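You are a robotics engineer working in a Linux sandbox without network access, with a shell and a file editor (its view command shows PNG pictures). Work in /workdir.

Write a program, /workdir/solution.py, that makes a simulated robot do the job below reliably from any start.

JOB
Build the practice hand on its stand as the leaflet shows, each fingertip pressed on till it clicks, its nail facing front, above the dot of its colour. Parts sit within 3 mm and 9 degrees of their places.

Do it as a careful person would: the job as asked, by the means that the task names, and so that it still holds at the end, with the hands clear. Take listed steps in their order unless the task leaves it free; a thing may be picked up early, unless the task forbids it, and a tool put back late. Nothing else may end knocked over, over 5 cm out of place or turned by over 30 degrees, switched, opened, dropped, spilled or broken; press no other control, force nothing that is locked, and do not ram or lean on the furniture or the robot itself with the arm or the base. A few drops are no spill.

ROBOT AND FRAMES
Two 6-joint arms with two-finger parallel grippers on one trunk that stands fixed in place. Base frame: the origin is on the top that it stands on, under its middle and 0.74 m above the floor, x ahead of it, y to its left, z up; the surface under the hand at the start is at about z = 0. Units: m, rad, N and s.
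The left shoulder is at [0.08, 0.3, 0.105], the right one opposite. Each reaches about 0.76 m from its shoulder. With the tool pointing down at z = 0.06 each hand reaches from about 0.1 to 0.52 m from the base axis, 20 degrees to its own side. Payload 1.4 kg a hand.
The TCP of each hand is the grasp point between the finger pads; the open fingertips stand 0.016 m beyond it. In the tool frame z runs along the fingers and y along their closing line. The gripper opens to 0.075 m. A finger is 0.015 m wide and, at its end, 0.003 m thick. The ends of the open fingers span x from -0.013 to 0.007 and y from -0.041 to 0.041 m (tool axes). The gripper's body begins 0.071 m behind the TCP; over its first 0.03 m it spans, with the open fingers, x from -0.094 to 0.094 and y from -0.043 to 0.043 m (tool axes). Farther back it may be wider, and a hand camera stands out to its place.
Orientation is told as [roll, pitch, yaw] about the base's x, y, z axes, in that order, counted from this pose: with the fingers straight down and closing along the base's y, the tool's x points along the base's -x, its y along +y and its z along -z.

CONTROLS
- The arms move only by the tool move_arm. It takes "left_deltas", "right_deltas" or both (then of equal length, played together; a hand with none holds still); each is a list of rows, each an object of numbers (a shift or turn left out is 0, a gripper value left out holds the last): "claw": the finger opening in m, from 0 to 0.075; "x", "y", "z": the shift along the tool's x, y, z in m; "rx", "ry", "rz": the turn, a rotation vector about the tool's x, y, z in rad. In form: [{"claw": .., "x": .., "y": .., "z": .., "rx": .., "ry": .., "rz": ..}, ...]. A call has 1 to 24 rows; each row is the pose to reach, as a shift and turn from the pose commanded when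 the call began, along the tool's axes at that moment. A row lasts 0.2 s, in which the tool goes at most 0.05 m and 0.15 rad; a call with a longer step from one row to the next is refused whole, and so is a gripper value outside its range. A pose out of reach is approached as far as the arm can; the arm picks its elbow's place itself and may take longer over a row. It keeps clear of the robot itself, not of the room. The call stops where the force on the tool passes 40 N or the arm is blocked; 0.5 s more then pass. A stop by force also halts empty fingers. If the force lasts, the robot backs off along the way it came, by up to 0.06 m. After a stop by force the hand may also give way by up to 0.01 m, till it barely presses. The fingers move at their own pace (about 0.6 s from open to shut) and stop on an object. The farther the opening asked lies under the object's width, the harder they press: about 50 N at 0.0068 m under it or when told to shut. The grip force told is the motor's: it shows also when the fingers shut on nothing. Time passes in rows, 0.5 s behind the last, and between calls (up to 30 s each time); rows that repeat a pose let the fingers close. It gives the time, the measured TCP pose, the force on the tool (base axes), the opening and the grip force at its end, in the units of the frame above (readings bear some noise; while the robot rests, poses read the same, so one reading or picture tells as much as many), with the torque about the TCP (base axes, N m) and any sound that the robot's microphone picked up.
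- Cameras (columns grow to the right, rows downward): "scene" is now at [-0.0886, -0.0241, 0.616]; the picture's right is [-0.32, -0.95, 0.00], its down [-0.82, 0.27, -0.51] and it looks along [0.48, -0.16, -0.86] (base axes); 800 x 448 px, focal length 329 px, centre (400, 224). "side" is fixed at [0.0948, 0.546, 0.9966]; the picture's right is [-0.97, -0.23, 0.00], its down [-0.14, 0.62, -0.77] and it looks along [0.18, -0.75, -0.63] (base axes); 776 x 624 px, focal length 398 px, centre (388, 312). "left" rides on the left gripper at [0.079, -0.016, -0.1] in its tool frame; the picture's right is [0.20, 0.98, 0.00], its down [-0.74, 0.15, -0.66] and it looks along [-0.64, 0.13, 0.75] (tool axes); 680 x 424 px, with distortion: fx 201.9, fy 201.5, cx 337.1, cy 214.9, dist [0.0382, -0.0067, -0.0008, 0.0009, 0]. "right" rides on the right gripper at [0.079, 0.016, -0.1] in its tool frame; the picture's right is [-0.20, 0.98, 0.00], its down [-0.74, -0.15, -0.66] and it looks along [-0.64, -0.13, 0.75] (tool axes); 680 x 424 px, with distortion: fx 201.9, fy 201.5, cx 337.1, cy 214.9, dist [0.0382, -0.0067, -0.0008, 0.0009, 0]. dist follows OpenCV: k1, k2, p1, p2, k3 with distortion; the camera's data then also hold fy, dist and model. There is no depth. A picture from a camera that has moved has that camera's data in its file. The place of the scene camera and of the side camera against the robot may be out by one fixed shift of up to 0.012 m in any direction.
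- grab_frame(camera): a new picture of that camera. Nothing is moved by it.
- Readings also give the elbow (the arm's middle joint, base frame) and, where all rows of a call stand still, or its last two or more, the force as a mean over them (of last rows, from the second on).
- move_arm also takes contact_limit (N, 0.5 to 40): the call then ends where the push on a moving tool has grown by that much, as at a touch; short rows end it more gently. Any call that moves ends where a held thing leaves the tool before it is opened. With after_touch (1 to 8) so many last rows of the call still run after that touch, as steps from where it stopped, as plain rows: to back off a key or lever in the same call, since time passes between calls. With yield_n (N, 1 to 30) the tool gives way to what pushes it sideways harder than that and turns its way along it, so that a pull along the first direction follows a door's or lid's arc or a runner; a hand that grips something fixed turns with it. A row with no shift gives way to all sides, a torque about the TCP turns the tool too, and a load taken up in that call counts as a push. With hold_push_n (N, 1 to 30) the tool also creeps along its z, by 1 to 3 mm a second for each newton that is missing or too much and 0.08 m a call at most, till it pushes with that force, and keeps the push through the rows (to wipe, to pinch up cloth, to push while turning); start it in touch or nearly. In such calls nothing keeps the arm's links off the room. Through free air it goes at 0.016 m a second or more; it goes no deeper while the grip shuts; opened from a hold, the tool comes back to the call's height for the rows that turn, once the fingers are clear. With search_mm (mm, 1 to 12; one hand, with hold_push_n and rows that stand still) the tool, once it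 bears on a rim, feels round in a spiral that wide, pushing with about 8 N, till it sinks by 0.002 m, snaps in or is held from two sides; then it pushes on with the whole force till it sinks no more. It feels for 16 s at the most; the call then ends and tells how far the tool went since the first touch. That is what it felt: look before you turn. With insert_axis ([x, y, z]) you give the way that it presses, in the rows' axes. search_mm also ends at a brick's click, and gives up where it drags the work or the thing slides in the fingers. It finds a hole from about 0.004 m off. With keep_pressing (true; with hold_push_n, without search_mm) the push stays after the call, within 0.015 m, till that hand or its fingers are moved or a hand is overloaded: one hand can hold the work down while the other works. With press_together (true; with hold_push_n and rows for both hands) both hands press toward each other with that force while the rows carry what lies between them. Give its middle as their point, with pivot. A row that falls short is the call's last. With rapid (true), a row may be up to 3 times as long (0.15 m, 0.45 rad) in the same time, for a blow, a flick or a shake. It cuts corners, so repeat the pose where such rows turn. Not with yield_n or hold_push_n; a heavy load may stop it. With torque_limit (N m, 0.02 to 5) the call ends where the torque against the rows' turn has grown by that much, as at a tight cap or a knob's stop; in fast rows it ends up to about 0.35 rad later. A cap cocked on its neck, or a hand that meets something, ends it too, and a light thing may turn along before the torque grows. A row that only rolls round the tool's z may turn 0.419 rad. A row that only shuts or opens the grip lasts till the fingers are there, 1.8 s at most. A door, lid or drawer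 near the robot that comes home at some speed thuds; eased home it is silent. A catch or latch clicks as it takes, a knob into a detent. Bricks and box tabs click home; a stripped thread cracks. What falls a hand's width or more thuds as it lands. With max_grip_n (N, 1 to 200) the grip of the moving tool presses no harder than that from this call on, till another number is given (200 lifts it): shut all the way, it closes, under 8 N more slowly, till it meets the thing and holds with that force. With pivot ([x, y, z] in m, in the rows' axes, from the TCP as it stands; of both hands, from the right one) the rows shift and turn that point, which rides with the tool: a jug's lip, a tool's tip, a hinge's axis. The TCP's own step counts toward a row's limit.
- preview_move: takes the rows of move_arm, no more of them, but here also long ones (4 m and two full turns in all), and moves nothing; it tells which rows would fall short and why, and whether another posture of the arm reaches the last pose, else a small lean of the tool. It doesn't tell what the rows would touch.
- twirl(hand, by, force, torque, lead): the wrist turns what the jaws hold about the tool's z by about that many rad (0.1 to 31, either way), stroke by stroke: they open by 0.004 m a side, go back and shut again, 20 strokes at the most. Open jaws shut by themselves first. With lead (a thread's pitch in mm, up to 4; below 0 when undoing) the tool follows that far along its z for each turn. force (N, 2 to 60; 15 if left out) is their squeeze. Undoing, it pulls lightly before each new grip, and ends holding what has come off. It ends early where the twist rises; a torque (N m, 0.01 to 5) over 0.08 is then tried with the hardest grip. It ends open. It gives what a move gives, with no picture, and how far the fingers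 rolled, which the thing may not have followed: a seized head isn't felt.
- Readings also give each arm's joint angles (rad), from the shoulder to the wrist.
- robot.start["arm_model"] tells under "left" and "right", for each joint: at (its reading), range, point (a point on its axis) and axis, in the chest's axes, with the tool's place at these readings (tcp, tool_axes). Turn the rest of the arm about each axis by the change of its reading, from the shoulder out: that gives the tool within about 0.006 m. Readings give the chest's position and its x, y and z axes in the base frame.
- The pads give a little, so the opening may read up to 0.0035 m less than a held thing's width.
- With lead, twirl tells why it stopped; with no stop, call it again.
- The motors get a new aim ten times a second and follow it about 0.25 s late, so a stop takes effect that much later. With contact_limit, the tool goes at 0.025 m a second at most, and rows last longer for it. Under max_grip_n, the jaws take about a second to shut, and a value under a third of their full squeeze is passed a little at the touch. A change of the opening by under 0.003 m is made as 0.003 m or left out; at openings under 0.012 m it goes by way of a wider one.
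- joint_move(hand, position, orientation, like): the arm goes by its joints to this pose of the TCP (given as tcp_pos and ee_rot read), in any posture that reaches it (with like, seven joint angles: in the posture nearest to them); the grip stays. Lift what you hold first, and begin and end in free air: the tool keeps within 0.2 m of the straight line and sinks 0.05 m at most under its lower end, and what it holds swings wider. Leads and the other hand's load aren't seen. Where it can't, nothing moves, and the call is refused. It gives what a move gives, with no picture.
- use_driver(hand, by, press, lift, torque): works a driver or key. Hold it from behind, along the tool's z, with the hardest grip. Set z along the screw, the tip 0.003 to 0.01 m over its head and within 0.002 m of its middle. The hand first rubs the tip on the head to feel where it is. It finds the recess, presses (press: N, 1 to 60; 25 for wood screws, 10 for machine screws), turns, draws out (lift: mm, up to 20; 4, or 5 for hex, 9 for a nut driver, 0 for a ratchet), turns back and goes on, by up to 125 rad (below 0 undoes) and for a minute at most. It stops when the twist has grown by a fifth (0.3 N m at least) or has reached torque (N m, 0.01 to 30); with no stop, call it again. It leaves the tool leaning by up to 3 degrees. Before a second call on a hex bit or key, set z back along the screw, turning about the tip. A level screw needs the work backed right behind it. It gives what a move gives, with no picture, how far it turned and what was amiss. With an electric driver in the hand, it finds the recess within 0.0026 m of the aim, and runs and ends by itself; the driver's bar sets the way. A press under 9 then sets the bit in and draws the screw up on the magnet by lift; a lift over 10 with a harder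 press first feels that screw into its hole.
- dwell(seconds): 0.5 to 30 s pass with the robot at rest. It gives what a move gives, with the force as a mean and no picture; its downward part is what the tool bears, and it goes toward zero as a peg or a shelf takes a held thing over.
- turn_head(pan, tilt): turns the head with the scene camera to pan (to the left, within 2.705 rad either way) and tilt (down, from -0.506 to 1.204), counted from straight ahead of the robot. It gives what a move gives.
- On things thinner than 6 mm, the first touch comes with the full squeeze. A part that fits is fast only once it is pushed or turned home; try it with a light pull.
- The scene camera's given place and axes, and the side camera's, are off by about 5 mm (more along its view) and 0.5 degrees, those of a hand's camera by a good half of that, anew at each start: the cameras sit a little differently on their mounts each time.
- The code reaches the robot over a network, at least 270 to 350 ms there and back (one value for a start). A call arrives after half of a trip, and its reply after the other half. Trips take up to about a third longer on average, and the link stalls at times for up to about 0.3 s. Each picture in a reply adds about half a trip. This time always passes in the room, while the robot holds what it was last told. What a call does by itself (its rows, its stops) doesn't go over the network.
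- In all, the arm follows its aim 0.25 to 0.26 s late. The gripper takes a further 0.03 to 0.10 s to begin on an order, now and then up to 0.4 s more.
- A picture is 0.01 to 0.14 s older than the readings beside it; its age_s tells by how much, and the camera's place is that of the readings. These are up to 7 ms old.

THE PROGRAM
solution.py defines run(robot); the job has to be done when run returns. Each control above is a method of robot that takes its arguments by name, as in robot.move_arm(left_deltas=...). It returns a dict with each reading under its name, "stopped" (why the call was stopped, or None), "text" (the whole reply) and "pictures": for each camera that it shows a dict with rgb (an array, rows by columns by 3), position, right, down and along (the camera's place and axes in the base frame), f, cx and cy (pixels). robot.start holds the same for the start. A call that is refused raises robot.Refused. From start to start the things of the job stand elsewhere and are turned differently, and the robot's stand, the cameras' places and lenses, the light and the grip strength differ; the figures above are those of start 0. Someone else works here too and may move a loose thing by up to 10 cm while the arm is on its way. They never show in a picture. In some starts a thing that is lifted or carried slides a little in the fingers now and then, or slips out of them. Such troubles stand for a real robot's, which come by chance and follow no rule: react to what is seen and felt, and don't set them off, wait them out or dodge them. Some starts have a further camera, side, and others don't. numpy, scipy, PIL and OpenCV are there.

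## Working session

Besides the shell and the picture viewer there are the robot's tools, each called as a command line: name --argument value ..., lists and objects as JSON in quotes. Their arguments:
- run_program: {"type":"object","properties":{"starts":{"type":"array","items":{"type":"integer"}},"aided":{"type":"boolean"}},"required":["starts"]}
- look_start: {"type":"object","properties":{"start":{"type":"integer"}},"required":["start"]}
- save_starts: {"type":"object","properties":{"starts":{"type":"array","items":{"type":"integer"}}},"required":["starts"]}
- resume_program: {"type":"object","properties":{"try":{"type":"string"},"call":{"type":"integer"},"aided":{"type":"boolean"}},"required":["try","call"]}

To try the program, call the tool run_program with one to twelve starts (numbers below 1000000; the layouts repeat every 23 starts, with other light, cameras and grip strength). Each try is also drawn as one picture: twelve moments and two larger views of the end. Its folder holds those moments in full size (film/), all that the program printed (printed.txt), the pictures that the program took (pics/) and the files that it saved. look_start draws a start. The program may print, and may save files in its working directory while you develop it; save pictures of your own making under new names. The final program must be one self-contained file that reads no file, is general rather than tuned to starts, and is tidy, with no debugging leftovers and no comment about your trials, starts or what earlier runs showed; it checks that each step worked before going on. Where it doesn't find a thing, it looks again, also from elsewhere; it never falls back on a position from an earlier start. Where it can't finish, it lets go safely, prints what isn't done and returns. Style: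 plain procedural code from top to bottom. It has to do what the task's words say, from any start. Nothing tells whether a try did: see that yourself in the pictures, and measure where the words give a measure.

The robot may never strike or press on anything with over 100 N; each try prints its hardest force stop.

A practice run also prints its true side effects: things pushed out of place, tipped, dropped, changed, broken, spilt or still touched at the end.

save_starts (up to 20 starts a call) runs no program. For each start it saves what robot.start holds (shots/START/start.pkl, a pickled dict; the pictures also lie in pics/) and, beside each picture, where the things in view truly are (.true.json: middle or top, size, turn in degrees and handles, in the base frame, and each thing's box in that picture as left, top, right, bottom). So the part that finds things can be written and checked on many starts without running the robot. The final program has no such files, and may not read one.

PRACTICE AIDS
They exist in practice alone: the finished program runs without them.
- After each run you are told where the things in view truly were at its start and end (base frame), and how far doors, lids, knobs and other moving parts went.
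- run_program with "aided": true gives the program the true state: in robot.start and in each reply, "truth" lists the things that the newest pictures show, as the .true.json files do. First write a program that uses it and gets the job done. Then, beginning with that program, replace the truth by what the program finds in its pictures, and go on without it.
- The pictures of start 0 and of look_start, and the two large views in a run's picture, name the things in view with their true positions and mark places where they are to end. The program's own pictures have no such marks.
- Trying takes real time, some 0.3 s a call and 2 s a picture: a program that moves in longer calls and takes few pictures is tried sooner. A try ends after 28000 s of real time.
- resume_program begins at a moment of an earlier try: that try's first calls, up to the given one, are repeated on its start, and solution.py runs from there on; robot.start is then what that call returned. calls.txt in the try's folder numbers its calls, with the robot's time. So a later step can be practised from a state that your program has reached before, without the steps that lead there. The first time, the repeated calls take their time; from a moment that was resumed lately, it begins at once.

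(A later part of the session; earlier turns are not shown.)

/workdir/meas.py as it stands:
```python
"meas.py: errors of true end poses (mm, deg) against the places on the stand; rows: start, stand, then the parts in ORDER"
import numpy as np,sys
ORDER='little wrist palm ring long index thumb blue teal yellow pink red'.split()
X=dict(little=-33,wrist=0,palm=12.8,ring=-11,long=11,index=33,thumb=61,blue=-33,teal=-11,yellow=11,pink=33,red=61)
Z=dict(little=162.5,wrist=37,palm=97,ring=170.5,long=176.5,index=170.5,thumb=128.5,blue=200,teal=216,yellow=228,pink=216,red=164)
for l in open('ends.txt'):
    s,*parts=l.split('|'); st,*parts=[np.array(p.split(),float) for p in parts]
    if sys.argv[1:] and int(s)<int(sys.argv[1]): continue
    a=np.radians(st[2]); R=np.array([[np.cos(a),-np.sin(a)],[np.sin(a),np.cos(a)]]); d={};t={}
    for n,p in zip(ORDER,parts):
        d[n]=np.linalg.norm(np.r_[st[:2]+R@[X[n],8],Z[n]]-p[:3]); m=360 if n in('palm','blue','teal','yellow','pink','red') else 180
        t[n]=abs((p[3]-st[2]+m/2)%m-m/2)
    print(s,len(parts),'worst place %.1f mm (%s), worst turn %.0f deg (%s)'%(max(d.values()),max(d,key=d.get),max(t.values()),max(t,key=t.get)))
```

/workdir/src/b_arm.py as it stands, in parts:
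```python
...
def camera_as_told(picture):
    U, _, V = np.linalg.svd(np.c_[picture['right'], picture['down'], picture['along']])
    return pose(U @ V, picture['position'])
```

run_program --starts '[308,309,310,311,312,313,314,315]'

```text
start 308: the program ran to its end; ended at 1213 s after 555 calls; force stops 0; side effects: none; picture: runs/054_start308/film.png
truly, at the start (base frame, m): hand stand middle [0.413, -0.213, 0.012], turned 112.0 degrees; practice little finger middle [0.12, -0.127, 0.033], turned 135.0 degrees; wrist piece middle [0.515, -0.288, 0.019], turned -116.0 degrees; palm piece middle [0.596, -0.479, 0.055], turned 151.0 degrees; practice finger middle [0.175, -0.182, 0.041], turned 135.0 degrees; practice long finger middle [0.093, -0.1, 0.047], turned 135.0 degrees; practice finger middle [0.065, -0.072, 0.041], turned 135.0 degrees; practice thumb middle [0.215, -0.238, 0.027], turned -177.0 degrees; blue fingertip middle [0.219, -0.084, 0.034], turned 135.0 degrees; teal fingertip middle [0.136, -0.001, 0.034], turned 135.0 degrees; yellow fingertip middle [0.246, -0.111, 0.034], turned 135.0 degrees; pink fingertip middle [0.164, -0.029, 0.034], turned 135.0 degrees; red fingertip middle [0.191, -0.056, 0.034], turned 135.0 degrees; practice hand leaflet middle [0.321, -0.564, 0.133], turned 141.0 degrees; palm holder middle [0.621, -0.436, 0.01], turned 151.0 degrees; finger holder middle [0.156, -0.092, 0.012], turned 135.0 degrees
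truly, at the end (base frame, m): hand stand middle [0.413, -0.213, 0.012], turned 112.0 degrees; practice little finger middle [0.416, -0.247, 0.163], turned 111.0 degrees; wrist piece middle [0.405, -0.216, 0.037], turned 111.0 degrees; palm piece middle [0.4, -0.204, 0.097], turned 111.0 degrees; practice finger middle [0.408, -0.226, 0.171], turned 111.0 degrees; practice long finger middle [0.4, -0.206, 0.177], turned 111.0 degrees; practice finger middle [0.392, -0.185, 0.171], turned 111.0 degrees; practice thumb middle [0.382, -0.16, 0.129], turned -69.0 degrees; blue fingertip middle [0.417, -0.247, 0.2], turned 111.0 degrees; teal fingertip middle [0.409, -0.226, 0.216], turned 113.0 degrees; yellow fingertip middle [0.401, -0.206, 0.228], turned 110.0 degrees; pink fingertip middle [0.393, -0.185, 0.216], turned 111.0 degrees; red fingertip middle [0.383, -0.16, 0.165], turned 115.0 degrees; practice hand leaflet middle [0.321, -0.564, 0.133], turned 141.0 degrees
The practice hand is built.

start 309: the program ran to its end; ended at 1653 s after 692 calls; force stops 0; side effects: none; picture: runs/054_start309/film.png
truly, at the start (base frame, m): hand stand middle [0.21, -0.188, 0.012], turned 11.0 degrees; practice little finger middle [0.355, -0.375, 0.033], turned -90.0 degrees; wrist piece middle [0.232, 0.195, 0.033], turned -89.0 degrees; palm piece middle [0.214, 0.089, 0.051], turned 125.0 degrees; practice finger middle [0.355, -0.297, 0.041], turned -90.0 degrees; practice long finger middle [0.355, -0.414, 0.047], turned -90.0 degrees; practice finger middle [0.355, -0.453, 0.041], turned -90.0 degrees; practice thumb middle [0.442, -0.35, 0.027], turned 76.0 degrees; blue fingertip middle [0.255, -0.336, 0.034], turned -90.0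 degrees; teal fingertip middle [0.255, -0.453, 0.034], turned -90.0 degrees; yellow fingertip middle [0.255, -0.297, 0.034], turned -90.0 degrees; pink fingertip middle [0.242, -0.418, 0.024], turned 22.0 degrees; red fingertip middle [0.255, -0.375, 0.034], turned -90.0 degrees; palm holder middle [0.287, 0.196, 0.01], turned -89.0 degrees; purple t-shirt middle [0.449, -0.706, 0.046], its own corners (two of the hem, then the upper outer ends) [[0.547, -0.749, 0.002], [0.515, -0.73, 0.002], [0.545, -0.667, 0.031], [0.544, -0.68, 0.004]], the middle of its top edge [0.39, -0.685, 0.079], 12% lying open; finger holder middle [0.305, -0.375, 0.012], turned -90.0 degrees
truly, at the end (base frame, m): hand stand middle [0.21, -0.188, 0.012], turned 11.0 degrees; practice little finger middle [0.175, -0.186, 0.163], turned 11.0 degrees; wrist piece middle [0.208, -0.18, 0.037], turned -169.0 degrees; palm piece middle [0.221, -0.178, 0.097], turned 11.0 degrees; practice finger middle [0.197, -0.182, 0.171], turned -169.0 degrees; practice long finger middle [0.219, -0.178, 0.177], turned 11.0 degrees; practice finger middle [0.24, -0.174, 0.171], turned 11.0 degrees; practice thumb middle [0.268, -0.168, 0.129], turned 11.0 degrees; blue fingertip middle [0.175, -0.186, 0.2], turned 6.0 degrees; teal fingertip middle [0.197, -0.182, 0.216], turned 10.0 degrees; yellow fingertip middle [0.219, -0.178, 0.229], turned 10.0 degrees; pink fingertip middle [0.241, -0.174, 0.216], turned 11.0 degrees; red fingertip middle [0.268, -0.169, 0.165], turned 8.0 degrees; purple t-shirt middle [0.449, -0.706, 0.046], its own corners (two of the hem, then the upper outer ends) [[0.547, -0.749, 0.002], [0.515, -0.73, 0.002], [0.545, -0.667, 0.031], [0.544, -0.68, 0.004]], the middle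 of its top edge [0.39, -0.685, 0.079], 12% lying open
truly, parts that move: nail drill bit turns from 0 (shut) to 360 (open) degrees: -0 at the start, -0 to -0 on the way, -0 at the end
The practice hand is built.

start 310: the program ran to its end; ended at 1876 s after 778 calls; force stops 0; side effects: none; picture: runs/054_start310/film.png
truly, at the start (base frame, m): hand stand middle [0.208, 0.058, 0.012], turned 32.0 degrees; practice little finger middle [0.305, -0.225, 0.033], turned -90.0 degrees; wrist piece middle [0.154, 0.179, 0.031], turned 4.0 degrees; palm piece middle [0.324, 0.306, 0.055], turned -81.0 degrees; practice finger middle [0.305, -0.147, 0.041], turned -90.0 degrees; practice long finger middle [0.305, -0.264, 0.047], turned -90.0 degrees; practice finger middle [0.305, -0.303, 0.041], turned -90.0 degrees; practice thumb middle [0.39, -0.184, 0.027], turned 150.0 degrees; blue fingertip middle [0.205, -0.186, 0.034], turned -90.0 degrees; teal fingertip middle [0.219, -0.317, 0.024], turned -82.0 degrees; yellow fingertip middle [0.205, -0.147, 0.034], turned -90.0 degrees; pink fingertip middle [0.205, -0.264, 0.034], turned -90.0 degrees; red fingertip middle [0.205, -0.225, 0.034], turned -90.0 degrees; palm holder middle [0.274, 0.299, 0.01], turned -81.0 degrees; practice hand leaflet middle [0.525, 0.14, 0.133], turned -90.0 degrees; finger holder middle [0.255, -0.225, 0.012], turned -90.0 degrees
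truly, at the end (base frame, m): hand stand middle [0.208, 0.058, 0.012], turned 32.0 degrees; practice little finger middle [0.175, 0.047, 0.163], turned -149.0 degrees; wrist piece middle [0.204, 0.065, 0.037], turned -149.0 degrees; palm piece middle [0.215, 0.071, 0.097], turned 31.0 degrees; practice finger middle [0.194, 0.058, 0.171], turned -149.0 degrees; practice long finger middle [0.213, 0.07, 0.177], turned -148.0 degrees; practice finger middle [0.232, 0.082, 0.171], turned 32.0 degrees; practice thumb middle [0.255, 0.096, 0.129], turned -149.0 degrees; blue fingertip middle [0.175, 0.047, 0.2], turned 33.0 degrees; teal fingertip middle [0.195, 0.058, 0.217], turned 32.0 degrees; yellow fingertip middle [0.212, 0.07, 0.229], turned 36.0 degrees; pink fingertip middle [0.232, 0.081, 0.216], turned 32.0 degrees; red fingertip middle [0.255, 0.095, 0.165], turned 34.0 degrees; purple t-shirt middle [0.399, -0.556, 0.046], its own corners (two of the hem, then the upper outer ends) [[0.497, -0.599, 0.002], [0.465, -0.58, 0.002], [0.495, -0.517, 0.031], [0.494, -0.53, 0.004]], the middle of its top edge [0.34, -0.535, 0.079], 12% lying open
truly, parts that move: nail drill bit turns from 0 (shut) to 360 (open) degrees: -0 at the start, -0 to -0 on the way, -0 at the end
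Trouble in work: the red tip does not click.
Trouble in work: the teal tip is not where it was.
The practice hand is built.

start 311: the program ran to its end; ended at 1574 s after 660 calls; force stops 0; side effects: none; picture: runs/054_start311/film.png
truly, at the start (base frame, m): hand stand middle [0.408, -0.252, 0.012], turned 24.0 degrees; practice little finger middle [0.12, -0.127, 0.033], turned 135.0 degrees; wrist piece middle [0.618, -0.407, 0.033], turned 165.0 degrees; palm piece middle [0.591, -0.508, 0.055], turned 165.0 degrees; practice finger middle [0.175, -0.182, 0.041], turned 135.0 degrees; practice long finger middle [0.093, -0.1, 0.047], turned 135.0 degrees; practice finger middle [0.065, -0.072, 0.041], turned 135.0 degrees; practice thumb middle [0.04, -0.169, 0.027], turned -23.0 degrees; blue fingertip middle [0.219, -0.084, 0.034], turned 135.0 degrees; teal fingertip middle [0.136, -0.001, 0.034], turned 135.0 degrees; yellow fingertip middle [0.246, -0.111, 0.034], turned 135.0 degrees; pink fingertip middle [0.164, -0.029, 0.034], turned 135.0 degrees; red fingertip middle [0.191, -0.056, 0.034], turned 135.0 degrees; practice hand leaflet middle [0.299, -0.567, 0.133], turned 138.0 degrees; palm holder middle [0.604, -0.46, 0.01], turned 165.0 degrees; finger holder middle [0.156, -0.092, 0.012], turned 135.0 degrees
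truly, at the end (base frame, m): hand stand middle [0.408, -0.252, 0.012], turned 24.0 degrees; practice little finger middle [0.373, -0.258, 0.163], turned 24.0 degrees; wrist piece middle [0.404, -0.245, 0.037], turned -156.0 degrees; palm piece middle [0.415, -0.239, 0.097], turned 24.0 degrees; practice finger middle [0.393, -0.249, 0.171], turned -156.0 degrees; practice long finger middle [0.413, -0.24, 0.177], turned 23.0 degrees; practice finger middle [0.433, -0.231, 0.171], turned 24.0 degrees; practice thumb middle [0.459, -0.22, 0.129], turned -156.0 degrees; blue fingertip middle [0.374, -0.258, 0.201], turned 24.0 degrees; teal fingertip middle [0.393, -0.249, 0.216], turned 24.0 degrees; yellow fingertip middle [0.413, -0.24, 0.228], turned 24.0 degrees; pink fingertip middle [0.434, -0.231, 0.216], turned 24.0 degrees; red fingertip middle [0.459, -0.22, 0.164], turned 25.0 degrees; practice hand leaflet middle [0.299, -0.567, 0.133], turned 138.0 degrees
Trouble in work: the move was stopped (it fell short).
The practice hand is built.

start 312: the program ran to its end; ended at 1717 s after 729 calls; force stops 0; side effects: none; picture: runs/054_start312/film.png
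truly, at the start (base frame, m): hand stand middle [0.246, -0.188, 0.012], turned 2.0 degrees; practice little finger middle [0.367, -0.47, 0.033], turned -85.0 degrees; wrist piece middle [0.24, 0.125, 0.033], turned -88.0 degrees; palm piece middle [0.345, 0.127, 0.055], turned -88.0 degrees; practice finger middle [0.36, -0.392, 0.041], turned -85.0 degrees; practice long finger middle [0.37, -0.509, 0.047], turned -85.0 degrees; practice finger middle [0.373, -0.548, 0.041], turned -85.0 degrees; practice thumb middle [0.137, -0.565, 0.01], turned -84.0 degrees; blue fingertip middle [0.264, -0.44, 0.034], turned -85.0 degrees; teal fingertip middle [0.273, -0.556, 0.034], turned -85.0 degrees; yellow fingertip middle [0.274, -0.407, 0.024], turned -21.0 degrees; pink fingertip middle [0.27, -0.517, 0.034], turned -85.0 degrees; red fingertip middle [0.267, -0.478, 0.034], turned -85.0 degrees; palm holder middle [0.295, 0.126, 0.01], turned -88.0 degrees; finger holder middle [0.317, -0.474, 0.012], turned -85.0 degrees; display tier middle [0.102, -0.645, -0.187], turned -90.0 degrees
truly, at the end (base frame, m): hand stand middle [0.246, -0.188, 0.012], turned 2.0 degrees; practice little finger middle [0.212, -0.18, 0.163], turned 1.0 degrees; wrist piece middle [0.245, -0.179, 0.037], turned -179.0 degrees; palm piece middle [0.258, -0.179, 0.097], turned 1.0 degrees; practice finger middle [0.234, -0.179, 0.171], turned 1.0 degrees; practice long finger middle [0.256, -0.179, 0.177], turned 0.0 degrees; practice finger middle [0.278, -0.178, 0.171], turned 1.0 degrees; practice thumb middle [0.306, -0.178, 0.129], turned -179.0 degrees; blue fingertip middle [0.212, -0.18, 0.2], turned -4.0 degrees; yellow fingertip middle [0.256, -0.179, 0.228], turned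 1.0 degrees; finger holder middle [0.317, -0.474, 0.012], turned -85.0 degrees
truly, parts that move: nail drill bit turns from 0 (shut) to 360 (open) degrees: -0 at the start, -0 to -0 on the way, -0 at the end
Trouble in work: there is no room for the gripper as it now holds the yellow tip.
The practice hand is built.

start 313: the program ran to its end; ended at 1743 s after 802 calls; force stops 0; side effects: none; picture: runs/054_start313/film.png
truly, at the start (base frame, m): hand stand middle [0.344, -0.221, 0.012], turned -107.0 degrees; practice little finger middle [0.115, -0.126, 0.033], turned 137.0 degrees; wrist piece middle [0.539, -0.296, 0.029], turned 163.0 degrees; palm piece middle [0.484, -0.458, 0.051], turned -69.0 degrees; practice finger middle [0.172, -0.179, 0.041], turned 137.0 degrees; practice long finger middle [0.087, -0.099, 0.047], turned 137.0 degrees; practice finger middle [0.059, -0.072, 0.041], turned 137.0 degrees; practice thumb middle [0.161, -0.25, 0.027], turned -92.0 degrees; blue fingertip middle [0.213, -0.079, 0.034], turned 137.0 degrees; teal fingertip middle [0.134, 0.011, 0.024], turned 61.0 degrees; yellow fingertip middle [0.241, -0.106, 0.034], turned 137.0 degrees; pink fingertip middle [0.156, -0.026, 0.034], turned 137.0 degrees; red fingertip middle [0.184, -0.052, 0.034], turned 137.0 degrees; palm holder middle [0.594, -0.507, 0.01], turned 125.0 degrees; practice hand leaflet middle [0.276, -0.59, 0.133], turned 133.0 degrees; finger holder middle [0.15, -0.089, 0.012], turned 137.0 degrees
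truly, at the end (base frame, m): hand stand middle [0.344, -0.221, 0.012], turned -107.0 degrees; practice little finger middle [0.361, -0.191, 0.163], turned 72.0 degrees; wrist piece middle [0.351, -0.223, 0.037], turned -108.0 degrees; palm piece middle [0.347, -0.235, 0.097], turned -108.0 degrees; practice finger middle [0.355, -0.212, 0.171], turned 72.0 degrees; practice long finger middle [0.347, -0.233, 0.177], turned 72.0 degrees; practice finger middle [0.341, -0.254, 0.171], turned 72.0 degrees; practice thumb middle [0.333, -0.281, 0.129], turned 72.0 degrees; blue fingertip middle [0.361, -0.191, 0.2], turned -105.0 degrees; teal fingertip middle [0.354, -0.212, 0.216], turned -107.0 degrees; yellow fingertip middle [0.347, -0.233, 0.228], turned -105.0 degrees; pink fingertip middle [0.341, -0.254, 0.216], turned -104.0 degrees; red fingertip middle [0.333, -0.281, 0.165], turned -101.0 degrees; practice hand leaflet middle [0.276, -0.59, 0.133], turned 133.0 degrees
The practice hand is built.

start 314: the program ran to its end; ended at 1854 s after 796 calls; force stops 0; side effects: none; picture: runs/054_start314/film.png
truly, at the start (base frame, m): hand stand middle [0.347, -0.246, 0.012], turned -31.0 degrees; practice little finger middle [0.12, -0.127, 0.033], turned 135.0 degrees; wrist piece middle [0.661, -0.376, 0.031], turned 99.0 degrees; palm piece middle [0.517, -0.506, 0.055], turned 146.0 degrees; practice finger middle [0.175, -0.182, 0.041], turned 135.0 degrees; practice long finger middle [0.093, -0.1, 0.047], turned 135.0 degrees; practice finger middle [0.065, -0.072, 0.041], turned 135.0 degrees; practice thumb middle [0.163, 0.076, 0.027], turned 44.0 degrees; blue fingertip middle [0.219, -0.084, 0.034], turned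 135.0 degrees; teal fingertip middle [0.136, -0.001, 0.034], turned 135.0 degrees; yellow fingertip middle [0.246, -0.111, 0.034], turned 135.0 degrees; pink fingertip middle [0.164, -0.029, 0.034], turned 135.0 degrees; red fingertip middle [0.191, -0.056, 0.034], turned 135.0 degrees; palm holder middle [0.546, -0.466, 0.01], turned 146.0 degrees; practice hand leaflet middle [0.255, -0.565, 0.133], turned 135.0 degrees; finger holder middle [0.156, -0.092, 0.012], turned 135.0 degrees
truly, at the end (base frame, m): hand stand middle [0.347, -0.246, 0.012], turned -31.0 degrees; practice little finger middle [0.321, -0.223, 0.163], turned 150.0 degrees; wrist piece middle [0.35, -0.239, 0.037], turned -31.0 degrees; palm piece middle [0.361, -0.246, 0.097], turned -30.0 degrees; practice finger middle [0.34, -0.234, 0.171], turned 150.0 degrees; practice long finger middle [0.36, -0.245, 0.177], turned -30.0 degrees; practice finger middle [0.379, -0.256, 0.171], turned -30.0 degrees; practice thumb middle [0.403, -0.27, 0.129], turned -30.0 degrees; blue fingertip middle [0.322, -0.224, 0.201], turned -30.0 degrees; teal fingertip middle [0.34, -0.234, 0.216], turned -29.0 degrees; yellow fingertip middle [0.36, -0.245, 0.228], turned -33.0 degrees; pink fingertip middle [0.378, -0.256, 0.217], turned -30.0 degrees; red fingertip middle [0.403, -0.27, 0.165], turned -32.0 degrees; practice hand leaflet middle [0.255, -0.565, 0.133], turned 135.0 degrees
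Trouble in work: the wrist is not where it was.
Trouble in work: the wrist cannot be found or taken yet.
The practice hand is built.

start 315: the program ran to its end; ended at 2850 s after 1022 calls; force stops 0; side effects: none; picture: runs/054_start315/film.png
truly, at the start (base frame, m): hand stand middle [0.428, -0.238, 0.012], turned -159.0 degrees; practice little finger middle [0.113, -0.124, 0.033], turned 137.0 degrees; wrist piece middle [0.637, -0.324, 0.019], turned 103.0 degrees; palm piece middle [0.476, -0.489, 0.055], turned 137.0 degrees; practice finger middle [0.17, -0.177, 0.041], turned 137.0 degrees; practice long finger middle [0.084, -0.098, 0.047], turned 137.0 degrees; practice finger middle [0.055, -0.072, 0.041], turned 137.0 degrees; practice thumb middle [0.141, -0.151, 0.031], turned 137.0 degrees; blue fingertip middle [0.209, -0.077, 0.034], turned 137.0 degrees; teal fingertip middle [0.123, 0.002, 0.034], turned 137.0 degrees; yellow fingertip middle [0.238, -0.104, 0.034], turned 137.0 degrees; pink fingertip middle [0.152, -0.024, 0.034], turned 137.0 degrees; red fingertip middle [0.181, -0.051, 0.034], turned 137.0 degrees; palm holder middle [0.51, -0.453, 0.01], turned 137.0 degrees; practice hand leaflet middle [0.255, -0.541, 0.133], turned 136.0 degrees; wax warmer middle [0.521, -0.203, -0.156], turned 135.0 degrees
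truly, at the end (base frame, m): hand stand middle [0.428, -0.238, 0.012], turned -159.0 degrees; practice little finger middle [0.462, -0.233, 0.163], turned 21.0 degrees; wrist piece middle [0.431, -0.245, 0.037], turned 21.0 degrees; palm piece middle [0.419, -0.249, 0.097], turned -159.0 degrees; practice finger middle [0.441, -0.241, 0.171], turned -159.0 degrees; practice long finger middle [0.42, -0.248, 0.177], turned 21.0 degrees; practice finger middle [0.401, -0.256, 0.171], turned 21.0 degrees; practice thumb middle [0.374, -0.266, 0.129], turned 21.0 degrees; blue fingertip middle [0.462, -0.233, 0.2], turned -158.0 degrees; teal fingertip middle [0.441, -0.24, 0.216], turned -158.0 degrees; yellow fingertip middle [0.42, -0.248, 0.228], turned -159.0 degrees; pink fingertip middle [0.4, -0.256, 0.216], turned -160.0 degrees; red fingertip middle [0.374, -0.266, 0.165], turned -160.0 degrees; practice hand leaflet middle [0.255, -0.541, 0.133], turned 136.0 degrees
Trouble in work: the wrist is not where it was.
Trouble in work: the wrist cannot be found or taken yet.
Trouble in work: the wrist cannot be found or taken yet.
Trouble in work: the wrist cannot be found or taken yet.
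Trouble in work: the wrist cannot be found or taken yet.
Trouble in work: the wrist cannot be found or taken yet.
Trouble in work: the wrist cannot be found or taken yet.
Trouble in work: there is no room for the gripper as it now holds the wrist.
The practice hand is built.
```

```bash
cd /workdir && cat >> ends.txt <<'EOF'
308|413 -213 112|416 -247 163 111|405 -216 37 111|400 -204 97 111|408 -226 171 111|400 -206 177 111|392 -185 171 111|382 -160 129 -69|417 -247 200 111|409 -226 216 113|401 -206 228 110|393 -185 216 111|383 -160 165 115
309|210 -188 11|175 -186 163 11|208 -180 37 -169|221 -178 97 11|197 -182 171 -169|219 -178 177 11|240 -174 171 11|268 -168 129 11|175 -186 200 6|197 -182 216 10|219 -178 229 10|241 -174 216 11|268 -169 165 8
310|208 58 32|175 47 163 -149|204 65 37 -149|215 71 97 31|194 58 171 -149|213 70 177 -148|232 82 171 32|255 96 129 -149|175 47 200 33|195 58 217 32|212 70 229 36|232 81 216 32|255 95 165 34
311|408 -252 24|373 -258 163 24|404 -245 37 -156|415 -239 97 24|393 -249 171 -156|413 -240 177 23|433 -231 171 24|459 -220 129 -156|374 -258 201 24|393 -249 216 24|413 -240 228 24|434 -231 216 24|459 -220 164 25
313|344 -221 -107|361 -191 163 72|351 -223 37 -108|347 -235 97 -108|355 -212 171 72|347 -233 177 72|341 -254 171 72|333 -281 129 72|361 -191 200 -105|354 -212 216 -107|347 -233 228 -105|341 -254 216 -104|333 -281 165 -101
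314|347 -246 -31|321 -223 163 150|350 -239 37 -31|361 -246 97 -30|340 -234 171 150|360 -245 177 -30|379 -256 171 -30|403 -270 129 -30|322 -224 201 -30|340 -234 216 -29|360 -245 228 -33|378 -256 217 -30|403 -270 165 -32
315|428 -238 -159|462 -233 163 21|431 -245 37 21|419 -249 97 -159|441 -241 171 -159|420 -248 177 21|401 -256 171 21|374 -266 129 21|462 -233 200 -158|441 -240 216 -158|420 -248 228 -159|400 -256 216 -160|374 -266 165 -160
EOF
python3 meas.py 308; ls runs/054_start312/pics | tail -8; ls runs/054_start312/film; ls runs/054_start315/pics | wc -l
```

```text
308 12 worst place 2.0 mm (little), worst turn 3 deg (red)
309 12 worst place 1.3 mm (little), worst turn 5 deg (blue)
310 12 worst place 2.4 mm (red), worst turn 4 deg (yellow)
311 12 worst place 2.0 mm (index), worst turn 1 deg (long)
313 12 worst place 1.7 mm (long), worst turn 6 deg (red)
314 12 worst place 2.3 mm (blue), worst turn 2 deg (teal)
315 12 worst place 1.7 mm (index), worst turn 1 deg (blue)
758_right.json
758_right.png
776_right.json
776_right.png
780_right.json
780_right.png
784_right.json
784_right.png
00_0s.png
01_47s.png
02_98s.png
03_188s.png
04_290s.png
05_408s.png
06_623s.png
07_861s.png
08_1123s.png
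09_1313s.png
10_1532s.png
11_1717s.png
614
```

View /workdir/runs/054_start312/film.png

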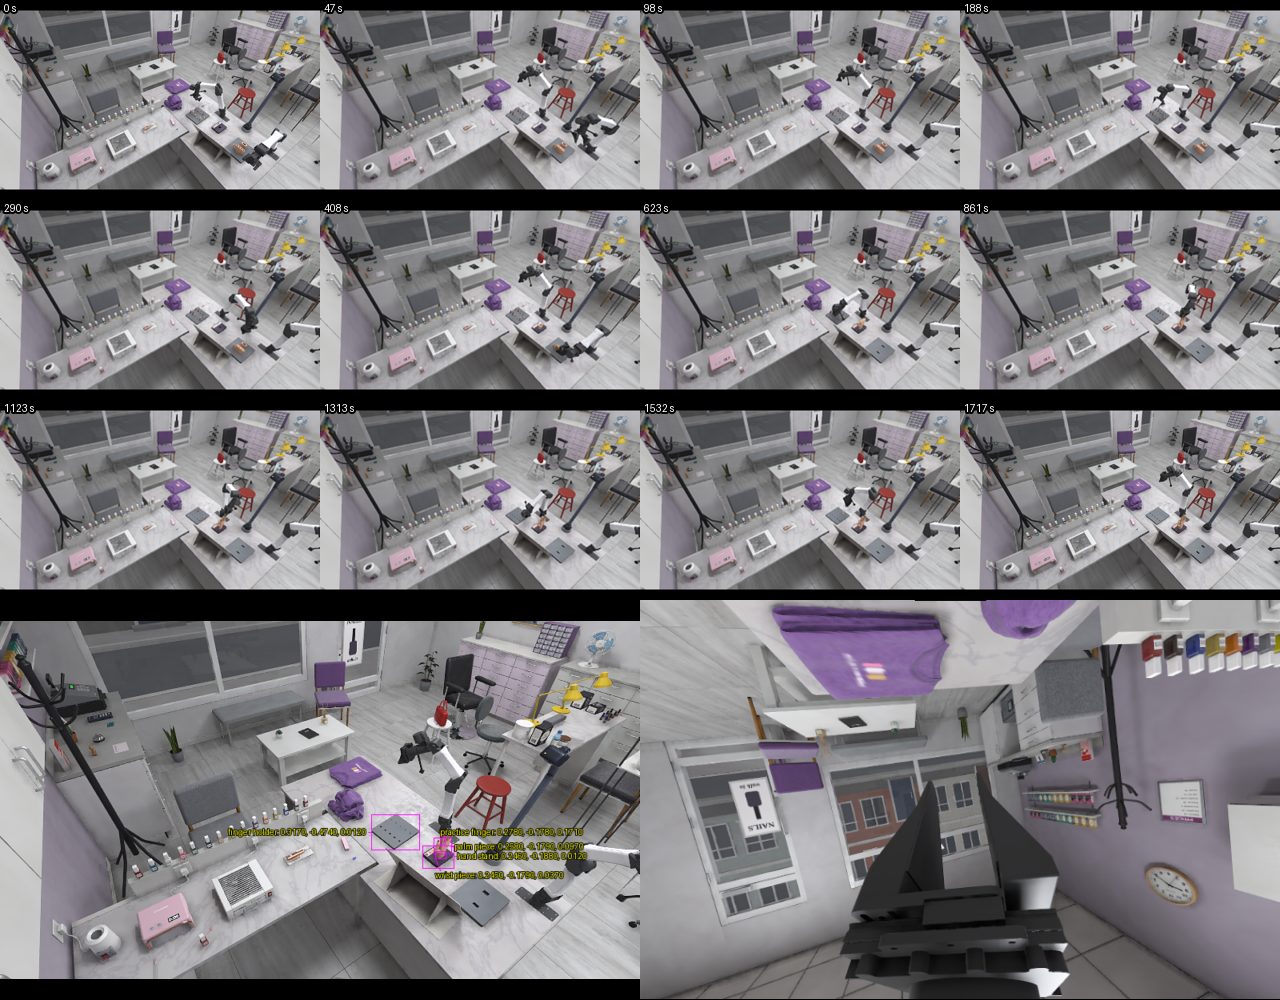

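View /workdir/runs/054_start315/film.png

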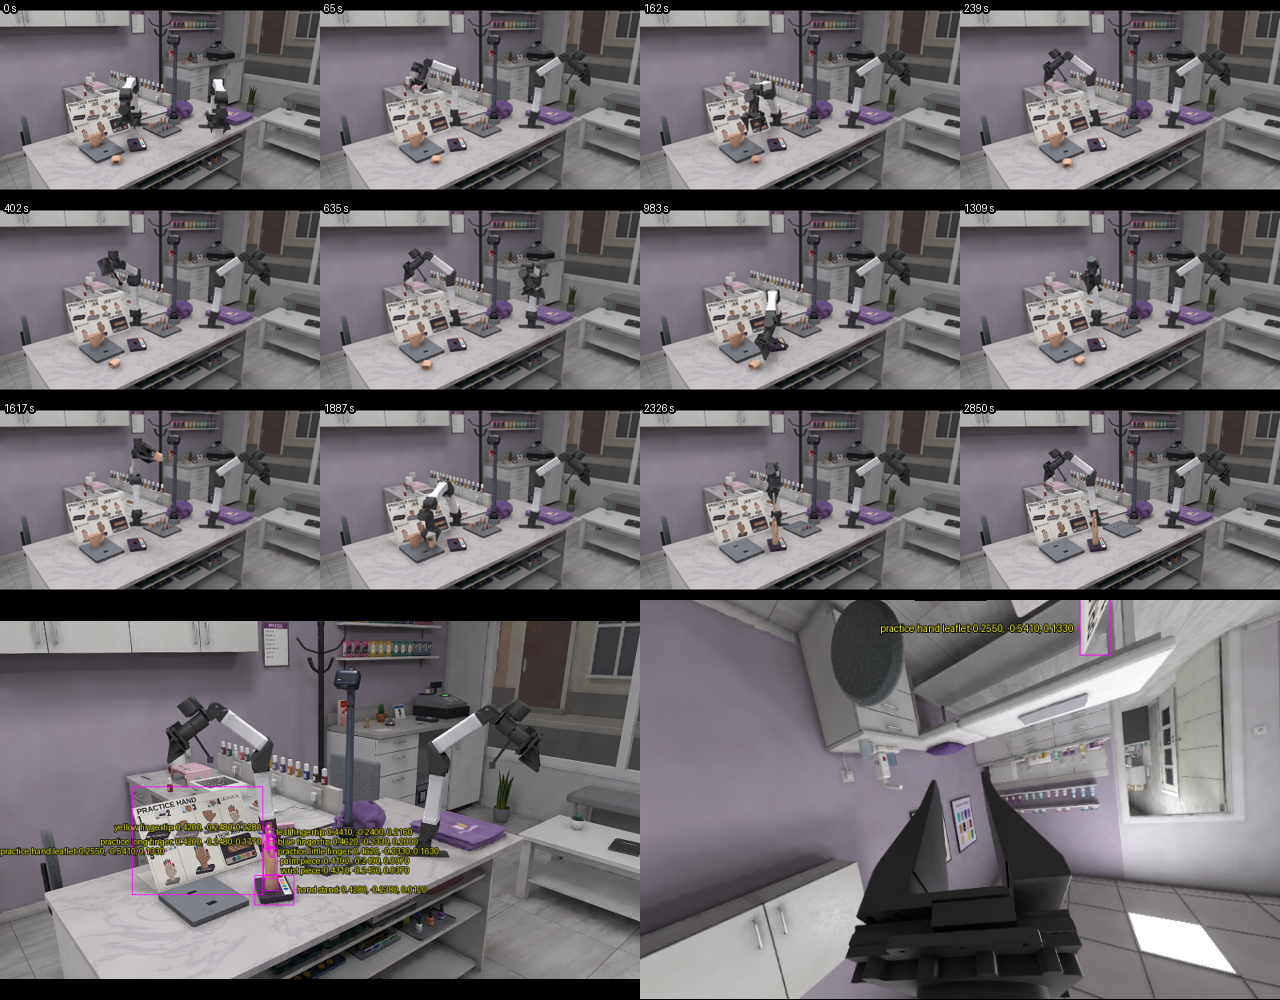

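```bash
cd /workdir && python3 - <<'EOF'
import cv2,numpy as np
ims=[]
for n in (780,784):
    im=cv2.imread(f'runs/054_start312/pics/{n}_right.png'); ims.append(cv2.resize(im[:330,150:530],None,fx=2,fy=2,interpolation=cv2.INTER_CUBIC))
cv2.imwrite('v/a.png',np.hstack(ims))
EOF
awk '{print}' runs/054_start315/calls.txt | sed -n 40,200p | awk '{printf "%s:%s:%s ", $1,$2,substr($4,1,4)}'; echo; ls runs/054_start315/pics | grep png | sed -n 15,110p | tr '\n' ' '
```

```text
40:141.6:move 41:147.6:move 42:149.8:move 43:150.2:grab 44:156.3:move 45:162.0:move 46:163.6:move 47:164.0:grab 48:170.1:move 49:173.0:move 50:173.3:grab 51:187.8:move 52:188.2:grab 53:194.8:move 54:198.1:move 55:203.8:move 56:204.1:grab 57:207.4:move 58:207.7:grab 59:211.0:move 60:211.4:grab 61:214.6:move 62:215.0:grab 63:220.9:move 64:226.4:move 65:226.8:grab 66:230.6:move 67:231.0:grab 68:236.9:move 69:238.8:move 70:244.4:move 71:244.8:grab 72:248.1:move 73:248.5:grab 74:251.8:move 75:252.2:grab 76:255.5:move 77:255.8:grab 78:261.8:move 79:267.1:move 80:267.5:grab 81:271.4:move 82:271.8:grab 83:277.8:move 84:280.1:move 85:293.3:move 86:297.0:move 87:297.5:grab 88:301.0:move 89:301.4:grab 90:307.4:move 91:308.4:move 92:308.8:grab 93:315.9:move 94:321.6:move 95:327.3:move 96:329.4:move 97:329.8:grab 98:355.6:move 99:359.5:move 100:359.8:grab 101:365.8:move 102:371.5:move 103:372.6:move 104:374.2:move 105:379.9:move 106:382.0:move 107:387.1:move 108:392.9:move 109:396.1:move 110:402.0:move 111:407.7:move 112:410.6:move 113:416.3:move 114:416.7:grab 115:419.9:move 116:420.3:grab 117:423.6:move 118:424.0:grab 119:427.3:move 120:427.7:grab 121:433.6:move 122:439.0:move 123:439.4:grab 124:443.2:move 125:443.6:grab 126:449.5:move 127:452.1:move 128:457.9:move 129:458.2:grab 130:461.6:move 131:462.0:grab 132:465.2:move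 133:465.6:grab 134:468.9:move 135:469.2:grab 136:475.2:move 137:480.9:move 138:481.3:grab 139:485.2:move 140:485.5:grab 141:491.4:move 142:492.9:move 143:505.8:move 144:508.6:move 145:509.0:grab 146:515.2:move 147:520.9:move 148:523.1:move 149:523.5:grab 150:529.5:move 151:530.7:move 152:531.1:grab 153:537.2:move 154:542.9:move 155:544.6:move 156:544.9:grab 157:570.9:move 158:576.6:move 159:577.8:move 160:578.2:grab 161:583.6:move 162:585.2:move 163:590.4:move 164:594.2:move 165:596.9:move 166:602.7:move 167:606.5:move 168:612.2:move 169:612.6:grab 170:615.9:move 171:616.2:grab 172:619.5:move 173:619.9:grab 174:623.1:move 175:623.5:grab 176:629.4:move 177:634.6:move 178:635.0:grab 179:638.9:move 180:639.3:grab 181:645.2:move 182:647.0:move 183:652.7:move 184:653.1:grab 185:656.4:move 186:656.7:grab 187:660.0:move 188:660.4:grab 189:663.7:move 190:664.1:grab 191:670.1:move 192:675.5:move 193:675.9:grab 194:680.0:move 195:680.3:grab 196:686.2:move 197:688.5:move 198:714.2:move 199:717.5:move 200:717.9:grab 
043_right.png 045_right.png 052_right.png 058_right.png 063_right.png 067_right.png 070_right.png 075_left.png 077_left.png 080_left.png 082_left.png 086_left.png 088_left.png 093_right.png 095_right.png 098_right.png 1001_right.png 1004_right.png 1005_right.png 1007_right.png 100_right.png 1012_right.png 1034_right.png 1038_right.png 1040_right.png 1043_right.png 1046_right.png 1048_right.png 104_right.png 1052_right.png 1053_right.png 1055_right.png 1058_right.png 106_right.png 1077_right.png 1081_right.png 1085_right.png 112_right.png 114_right.png 117_right.png 124_right.png 128_right.png 144_left.png 146_left.png 149_left.png 151_left.png 154_left.png 156_left.png 161_right.png 163_right.png 165_right.png 167_right.png 171_right.png 173_right.png 179_right.png 183_right.png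 186_right.png 191_right.png 196_right.png 206_left.png 208_left.png 210_left.png 212_left.png 216_left.png 218_left.png 222_right.png 224_right.png 226_right.png 228_right.png 232_right.png 234_right.png 240_right.png 244_right.png 246_right.png 251_right.png 253_right.png 266_left.png 268_left.png 271_left.png 273_left.png 276_left.png 278_left.png 282_right.png 284_right.png 286_right.png 289_right.png 292_right.png 294_right.png 299_right.png 303_right.png 306_right.png 308_right.png 311_right.png 314_right.png 322_left.png 324_left.png 
```

View /workdir/v/a.png

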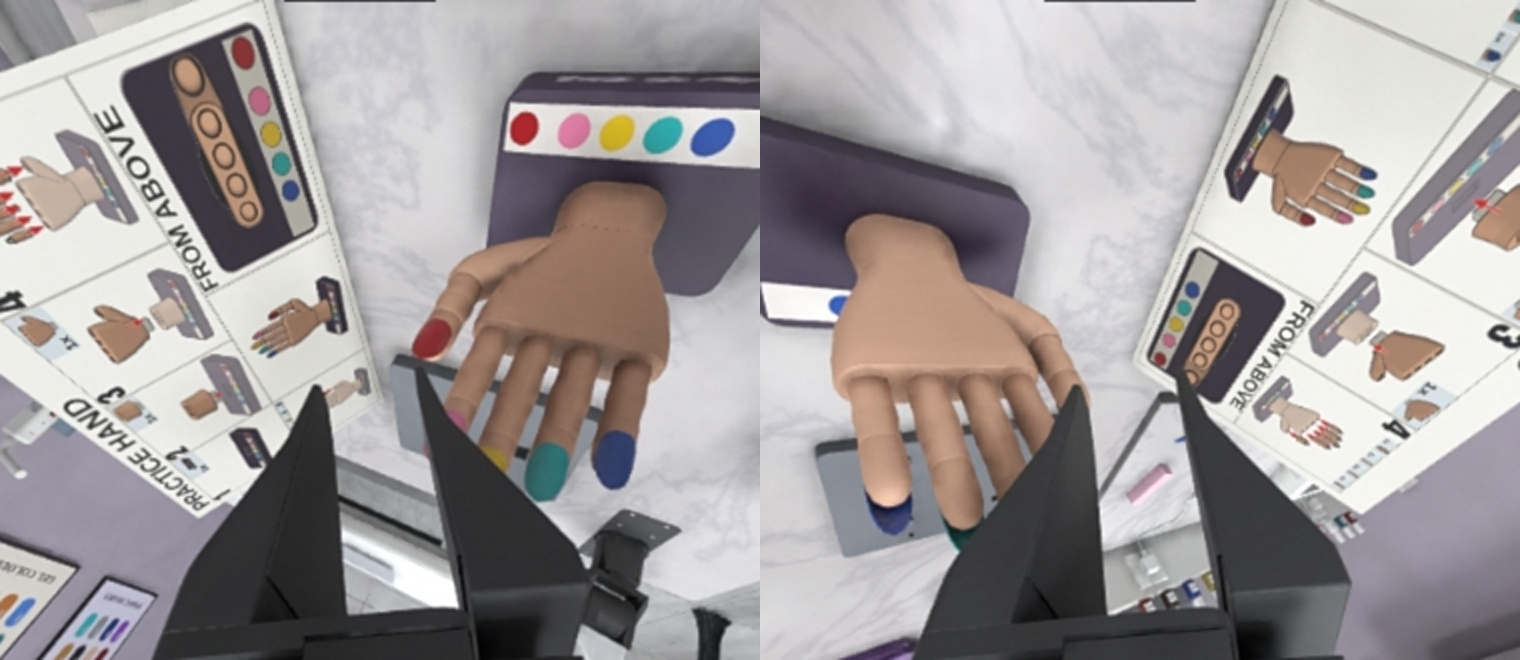

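```bash
cd /workdir && python3 - <<'EOF'
import cv2,numpy as np,glob,json
fs=sorted(glob.glob('runs/054_start315/pics/*_right.png'),key=lambda f:int(f.split('/')[-1].split('_')[0]))
ims=[]
for f in fs:
    j=json.load(open(f[:-3]+'json')); n=int(f.split('/')[-1].split('_')[0])
    p=j.get('position') or j.get('camera',{}).get('position')
    if p[0]>0.5 and n<560:
        im=cv2.resize(cv2.imread(f)[:330,120:560],None,fx=0.55,fy=0.55,interpolation=cv2.INTER_AREA); cv2.putText(im,str(n),(3,16),0,0.55,(0,0,255),2); ims.append(im)
print(len(ims)); ims=ims[:36]
while len(ims)%6: ims.append(ims[0]*0)
cv2.imwrite('v/a.png',np.vstack([np.hstack(ims[i:i+6]) for i in range(0,len(ims),6)]))
ims=[cv2.imread(f) for f in sorted(glob.glob('runs/054_start315/film/*.png'))[:9]]
h,w=ims[0].shape[:2]; print(h,w)
ims=[cv2.resize(im[int(h*.6):int(h*.98),int(w*.2):int(w*.55)],(448,274),interpolation=cv2.INTER_CUBIC) for im in ims]
cv2.imwrite('v/b.png',np.vstack([np.hstack(ims[i:i+3]) for i in range(0,9,3)]))
EOF
```

```text
34
400 640
```

View /workdir/v/b.png

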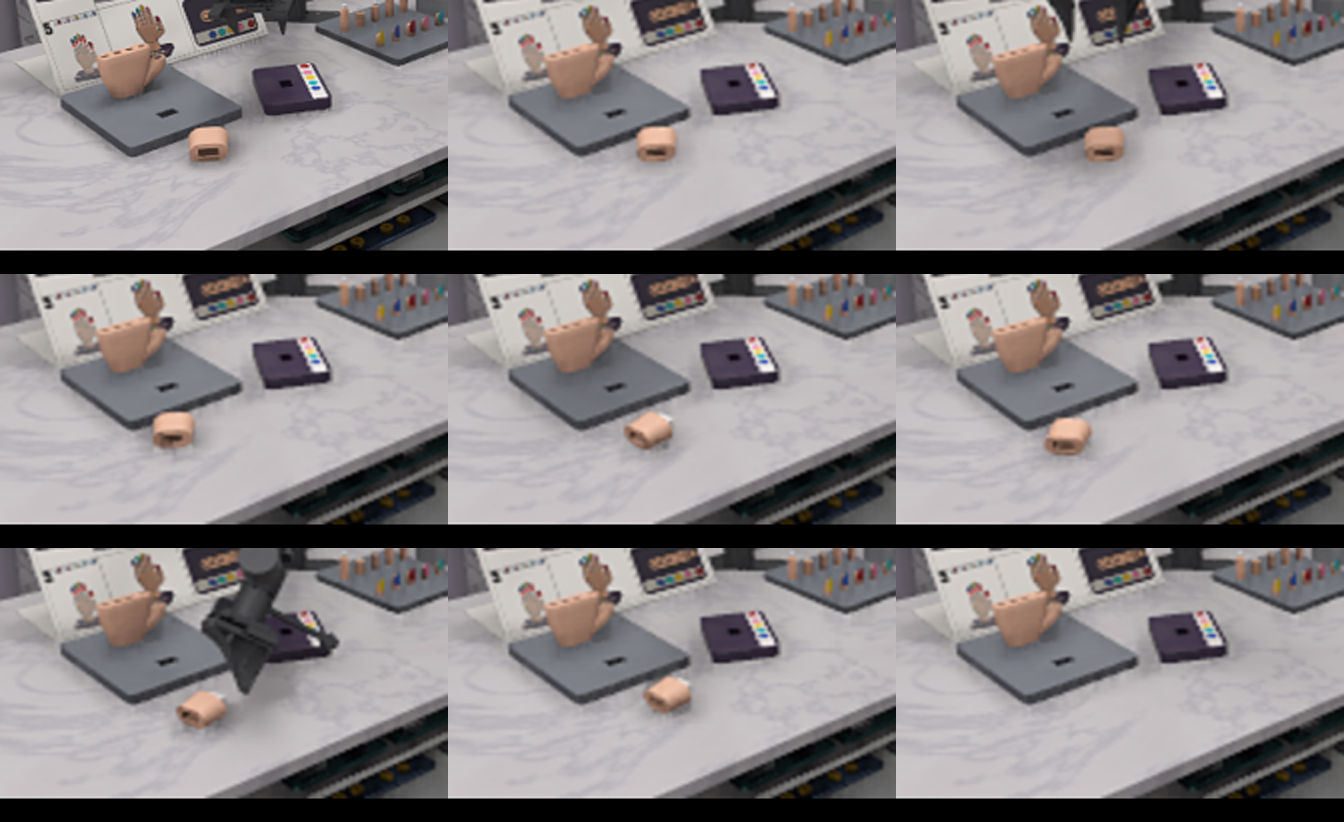

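```bash
cd /workdir && cmp final.py solution.py; cat dv.py | head -40; grep -l plan_moves t*.py | tr '\n' ' '; for d in runs/04[5-9]_* runs/05[12]_*; do s=${d##*start}; echo -n "$((s%23)):${d#runs/}:$(ls $d | grep -c cp_) "; done
```

```text
"dev loader: execs src pieces + drawing helpers"
import glob,pickle,sys,time,json,os
for _f in sorted(glob.glob('/workdir/src/*.py')): exec(compile(open(_f).read(),_f,'exec'))
np.set_printoptions(precision=3,suppress=True,linewidth=220)
def draw(view,lines,z=2,crop=None,txt=None):
    im=(np.clip(view['rgb'][:,:,::-1]*.85,0,1)**.8*255).astype(np.uint8)
    x0=y0=0
    if crop is not None:
        x0,y0,w,h=[int(c) for c in crop]; x0=int(np.clip(x0,0,im.shape[1]-w)); y0=int(np.clip(y0,0,im.shape[0]-h)); im=im[y0:y0+h,x0:x0+w]
    im=cv2.resize(im,None,fx=z,fy=z,interpolation=cv2.INTER_CUBIC)
    for l in (lines.values() if isinstance(lines,dict) else lines):
        for i,uv in enumerate(l['uv']):
            c=(0,220,0) if 'weight' not in l or l['weight'][i]>.2 else (0,0,255)
            p=((uv-[x0,y0]+0.5)*z-0.5)
            if z>=2.5: cv2.circle(im,(int(p[0]*16),int(p[1]*16)),12,c,-1,cv2.LINE_AA,4)
            else: cv2.circle(im,(int(round(p[0])),int(round(p[1]))),0,c,-1)
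    if txt is not None: cv2.putText(im,str(txt),(5,20),0,0.55,(0,0,255),2)
    return im
def tile(ims,n,path):
    ims=list(ims)
    while len(ims)%n: ims.append(ims[0]*0)
    cv2.imwrite(path,np.vstack([np.hstack(ims[i:i+n]) for i in range(0,len(ims),n)]))
TN={'hand stand':'stand','practice little finger':'little finger','practice finger':'finger','practice long finger':'long finger','practice thumb':'thumb','wrist piece':'wrist','palm piece':'palm','finger holder':'finger holder','palm holder':'palm holder',**{c+' fingertip':c+' tip' for c in('red','pink','yellow','teal','blue')}}
def true_poses(things):
    "upright things only are right"
    out={}
    for t in things:
        n=TN.get(t['name'])
        if 'leaflet' in t['name']: out['leaflet']=pose(turn(EZ*t['yaw']*DEG),[*t['centre'][:2],.024])@shift(.123,-.0444,0)
        if n is None: continue
        c=np.array(t['centre']); R=turn(EZ*t['yaw']*DEG)
        z=PLATES[n]*MM if n in PLATES else t['foot_top_z'][0]+(0 if n in TIPS else .016 if n=='wrist' else .02 if n=='palm' else .014)
        T=pose(R,[c[0],c[1],z])
        if n=='palm': T=T@shift(-0.0126,0,0)
        if n=='finger': out.setdefault('_f',[]).append(T)
        elif t['tilt']<12: out[n]=T
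    if 'finger holder' in out:
        for T in out.get('_f',[]): out['index finger' if (inverse(out['finger holder'])@T)[0,3]>0 else 'ring finger']=T
    out.pop('_f',0)
    return out
t16.py t21.py t48.py 12:045_start12:17 22:045_start22:21 5:045_start28:17 7:045_start30:14 13:045_start36:4 14:045_start37:22 18:045_start41:17 20:045_start66:11 20:046_start66:19 1:047_start116:19 3:047_start118:18 6:047_start121:31 8:047_start123:18 11:047_start126:24 13:047_start128:19 20:047_start135:16 22:047_start137:18 0:048_start138:18 2:048_start140:13 4:048_start142:15 9:048_start147:14 10:048_start148:17 15:048_start153:16 16:048_start154:16 17:048_start155:35 17:049_start155:19 5:051_start166:19 6:051_start167:18 7:051_start168:14 12:051_start173:19 14:051_start175:18 18:051_start179:28 19:051_start180:18 21:051_start182:14 18:052_start179:16 1:052_start185:21 2:052_start186:13 6:052_start190:18 8:052_start192:15 11:052_start195:15 16:052_start200:16 17:052_start201:15 
```

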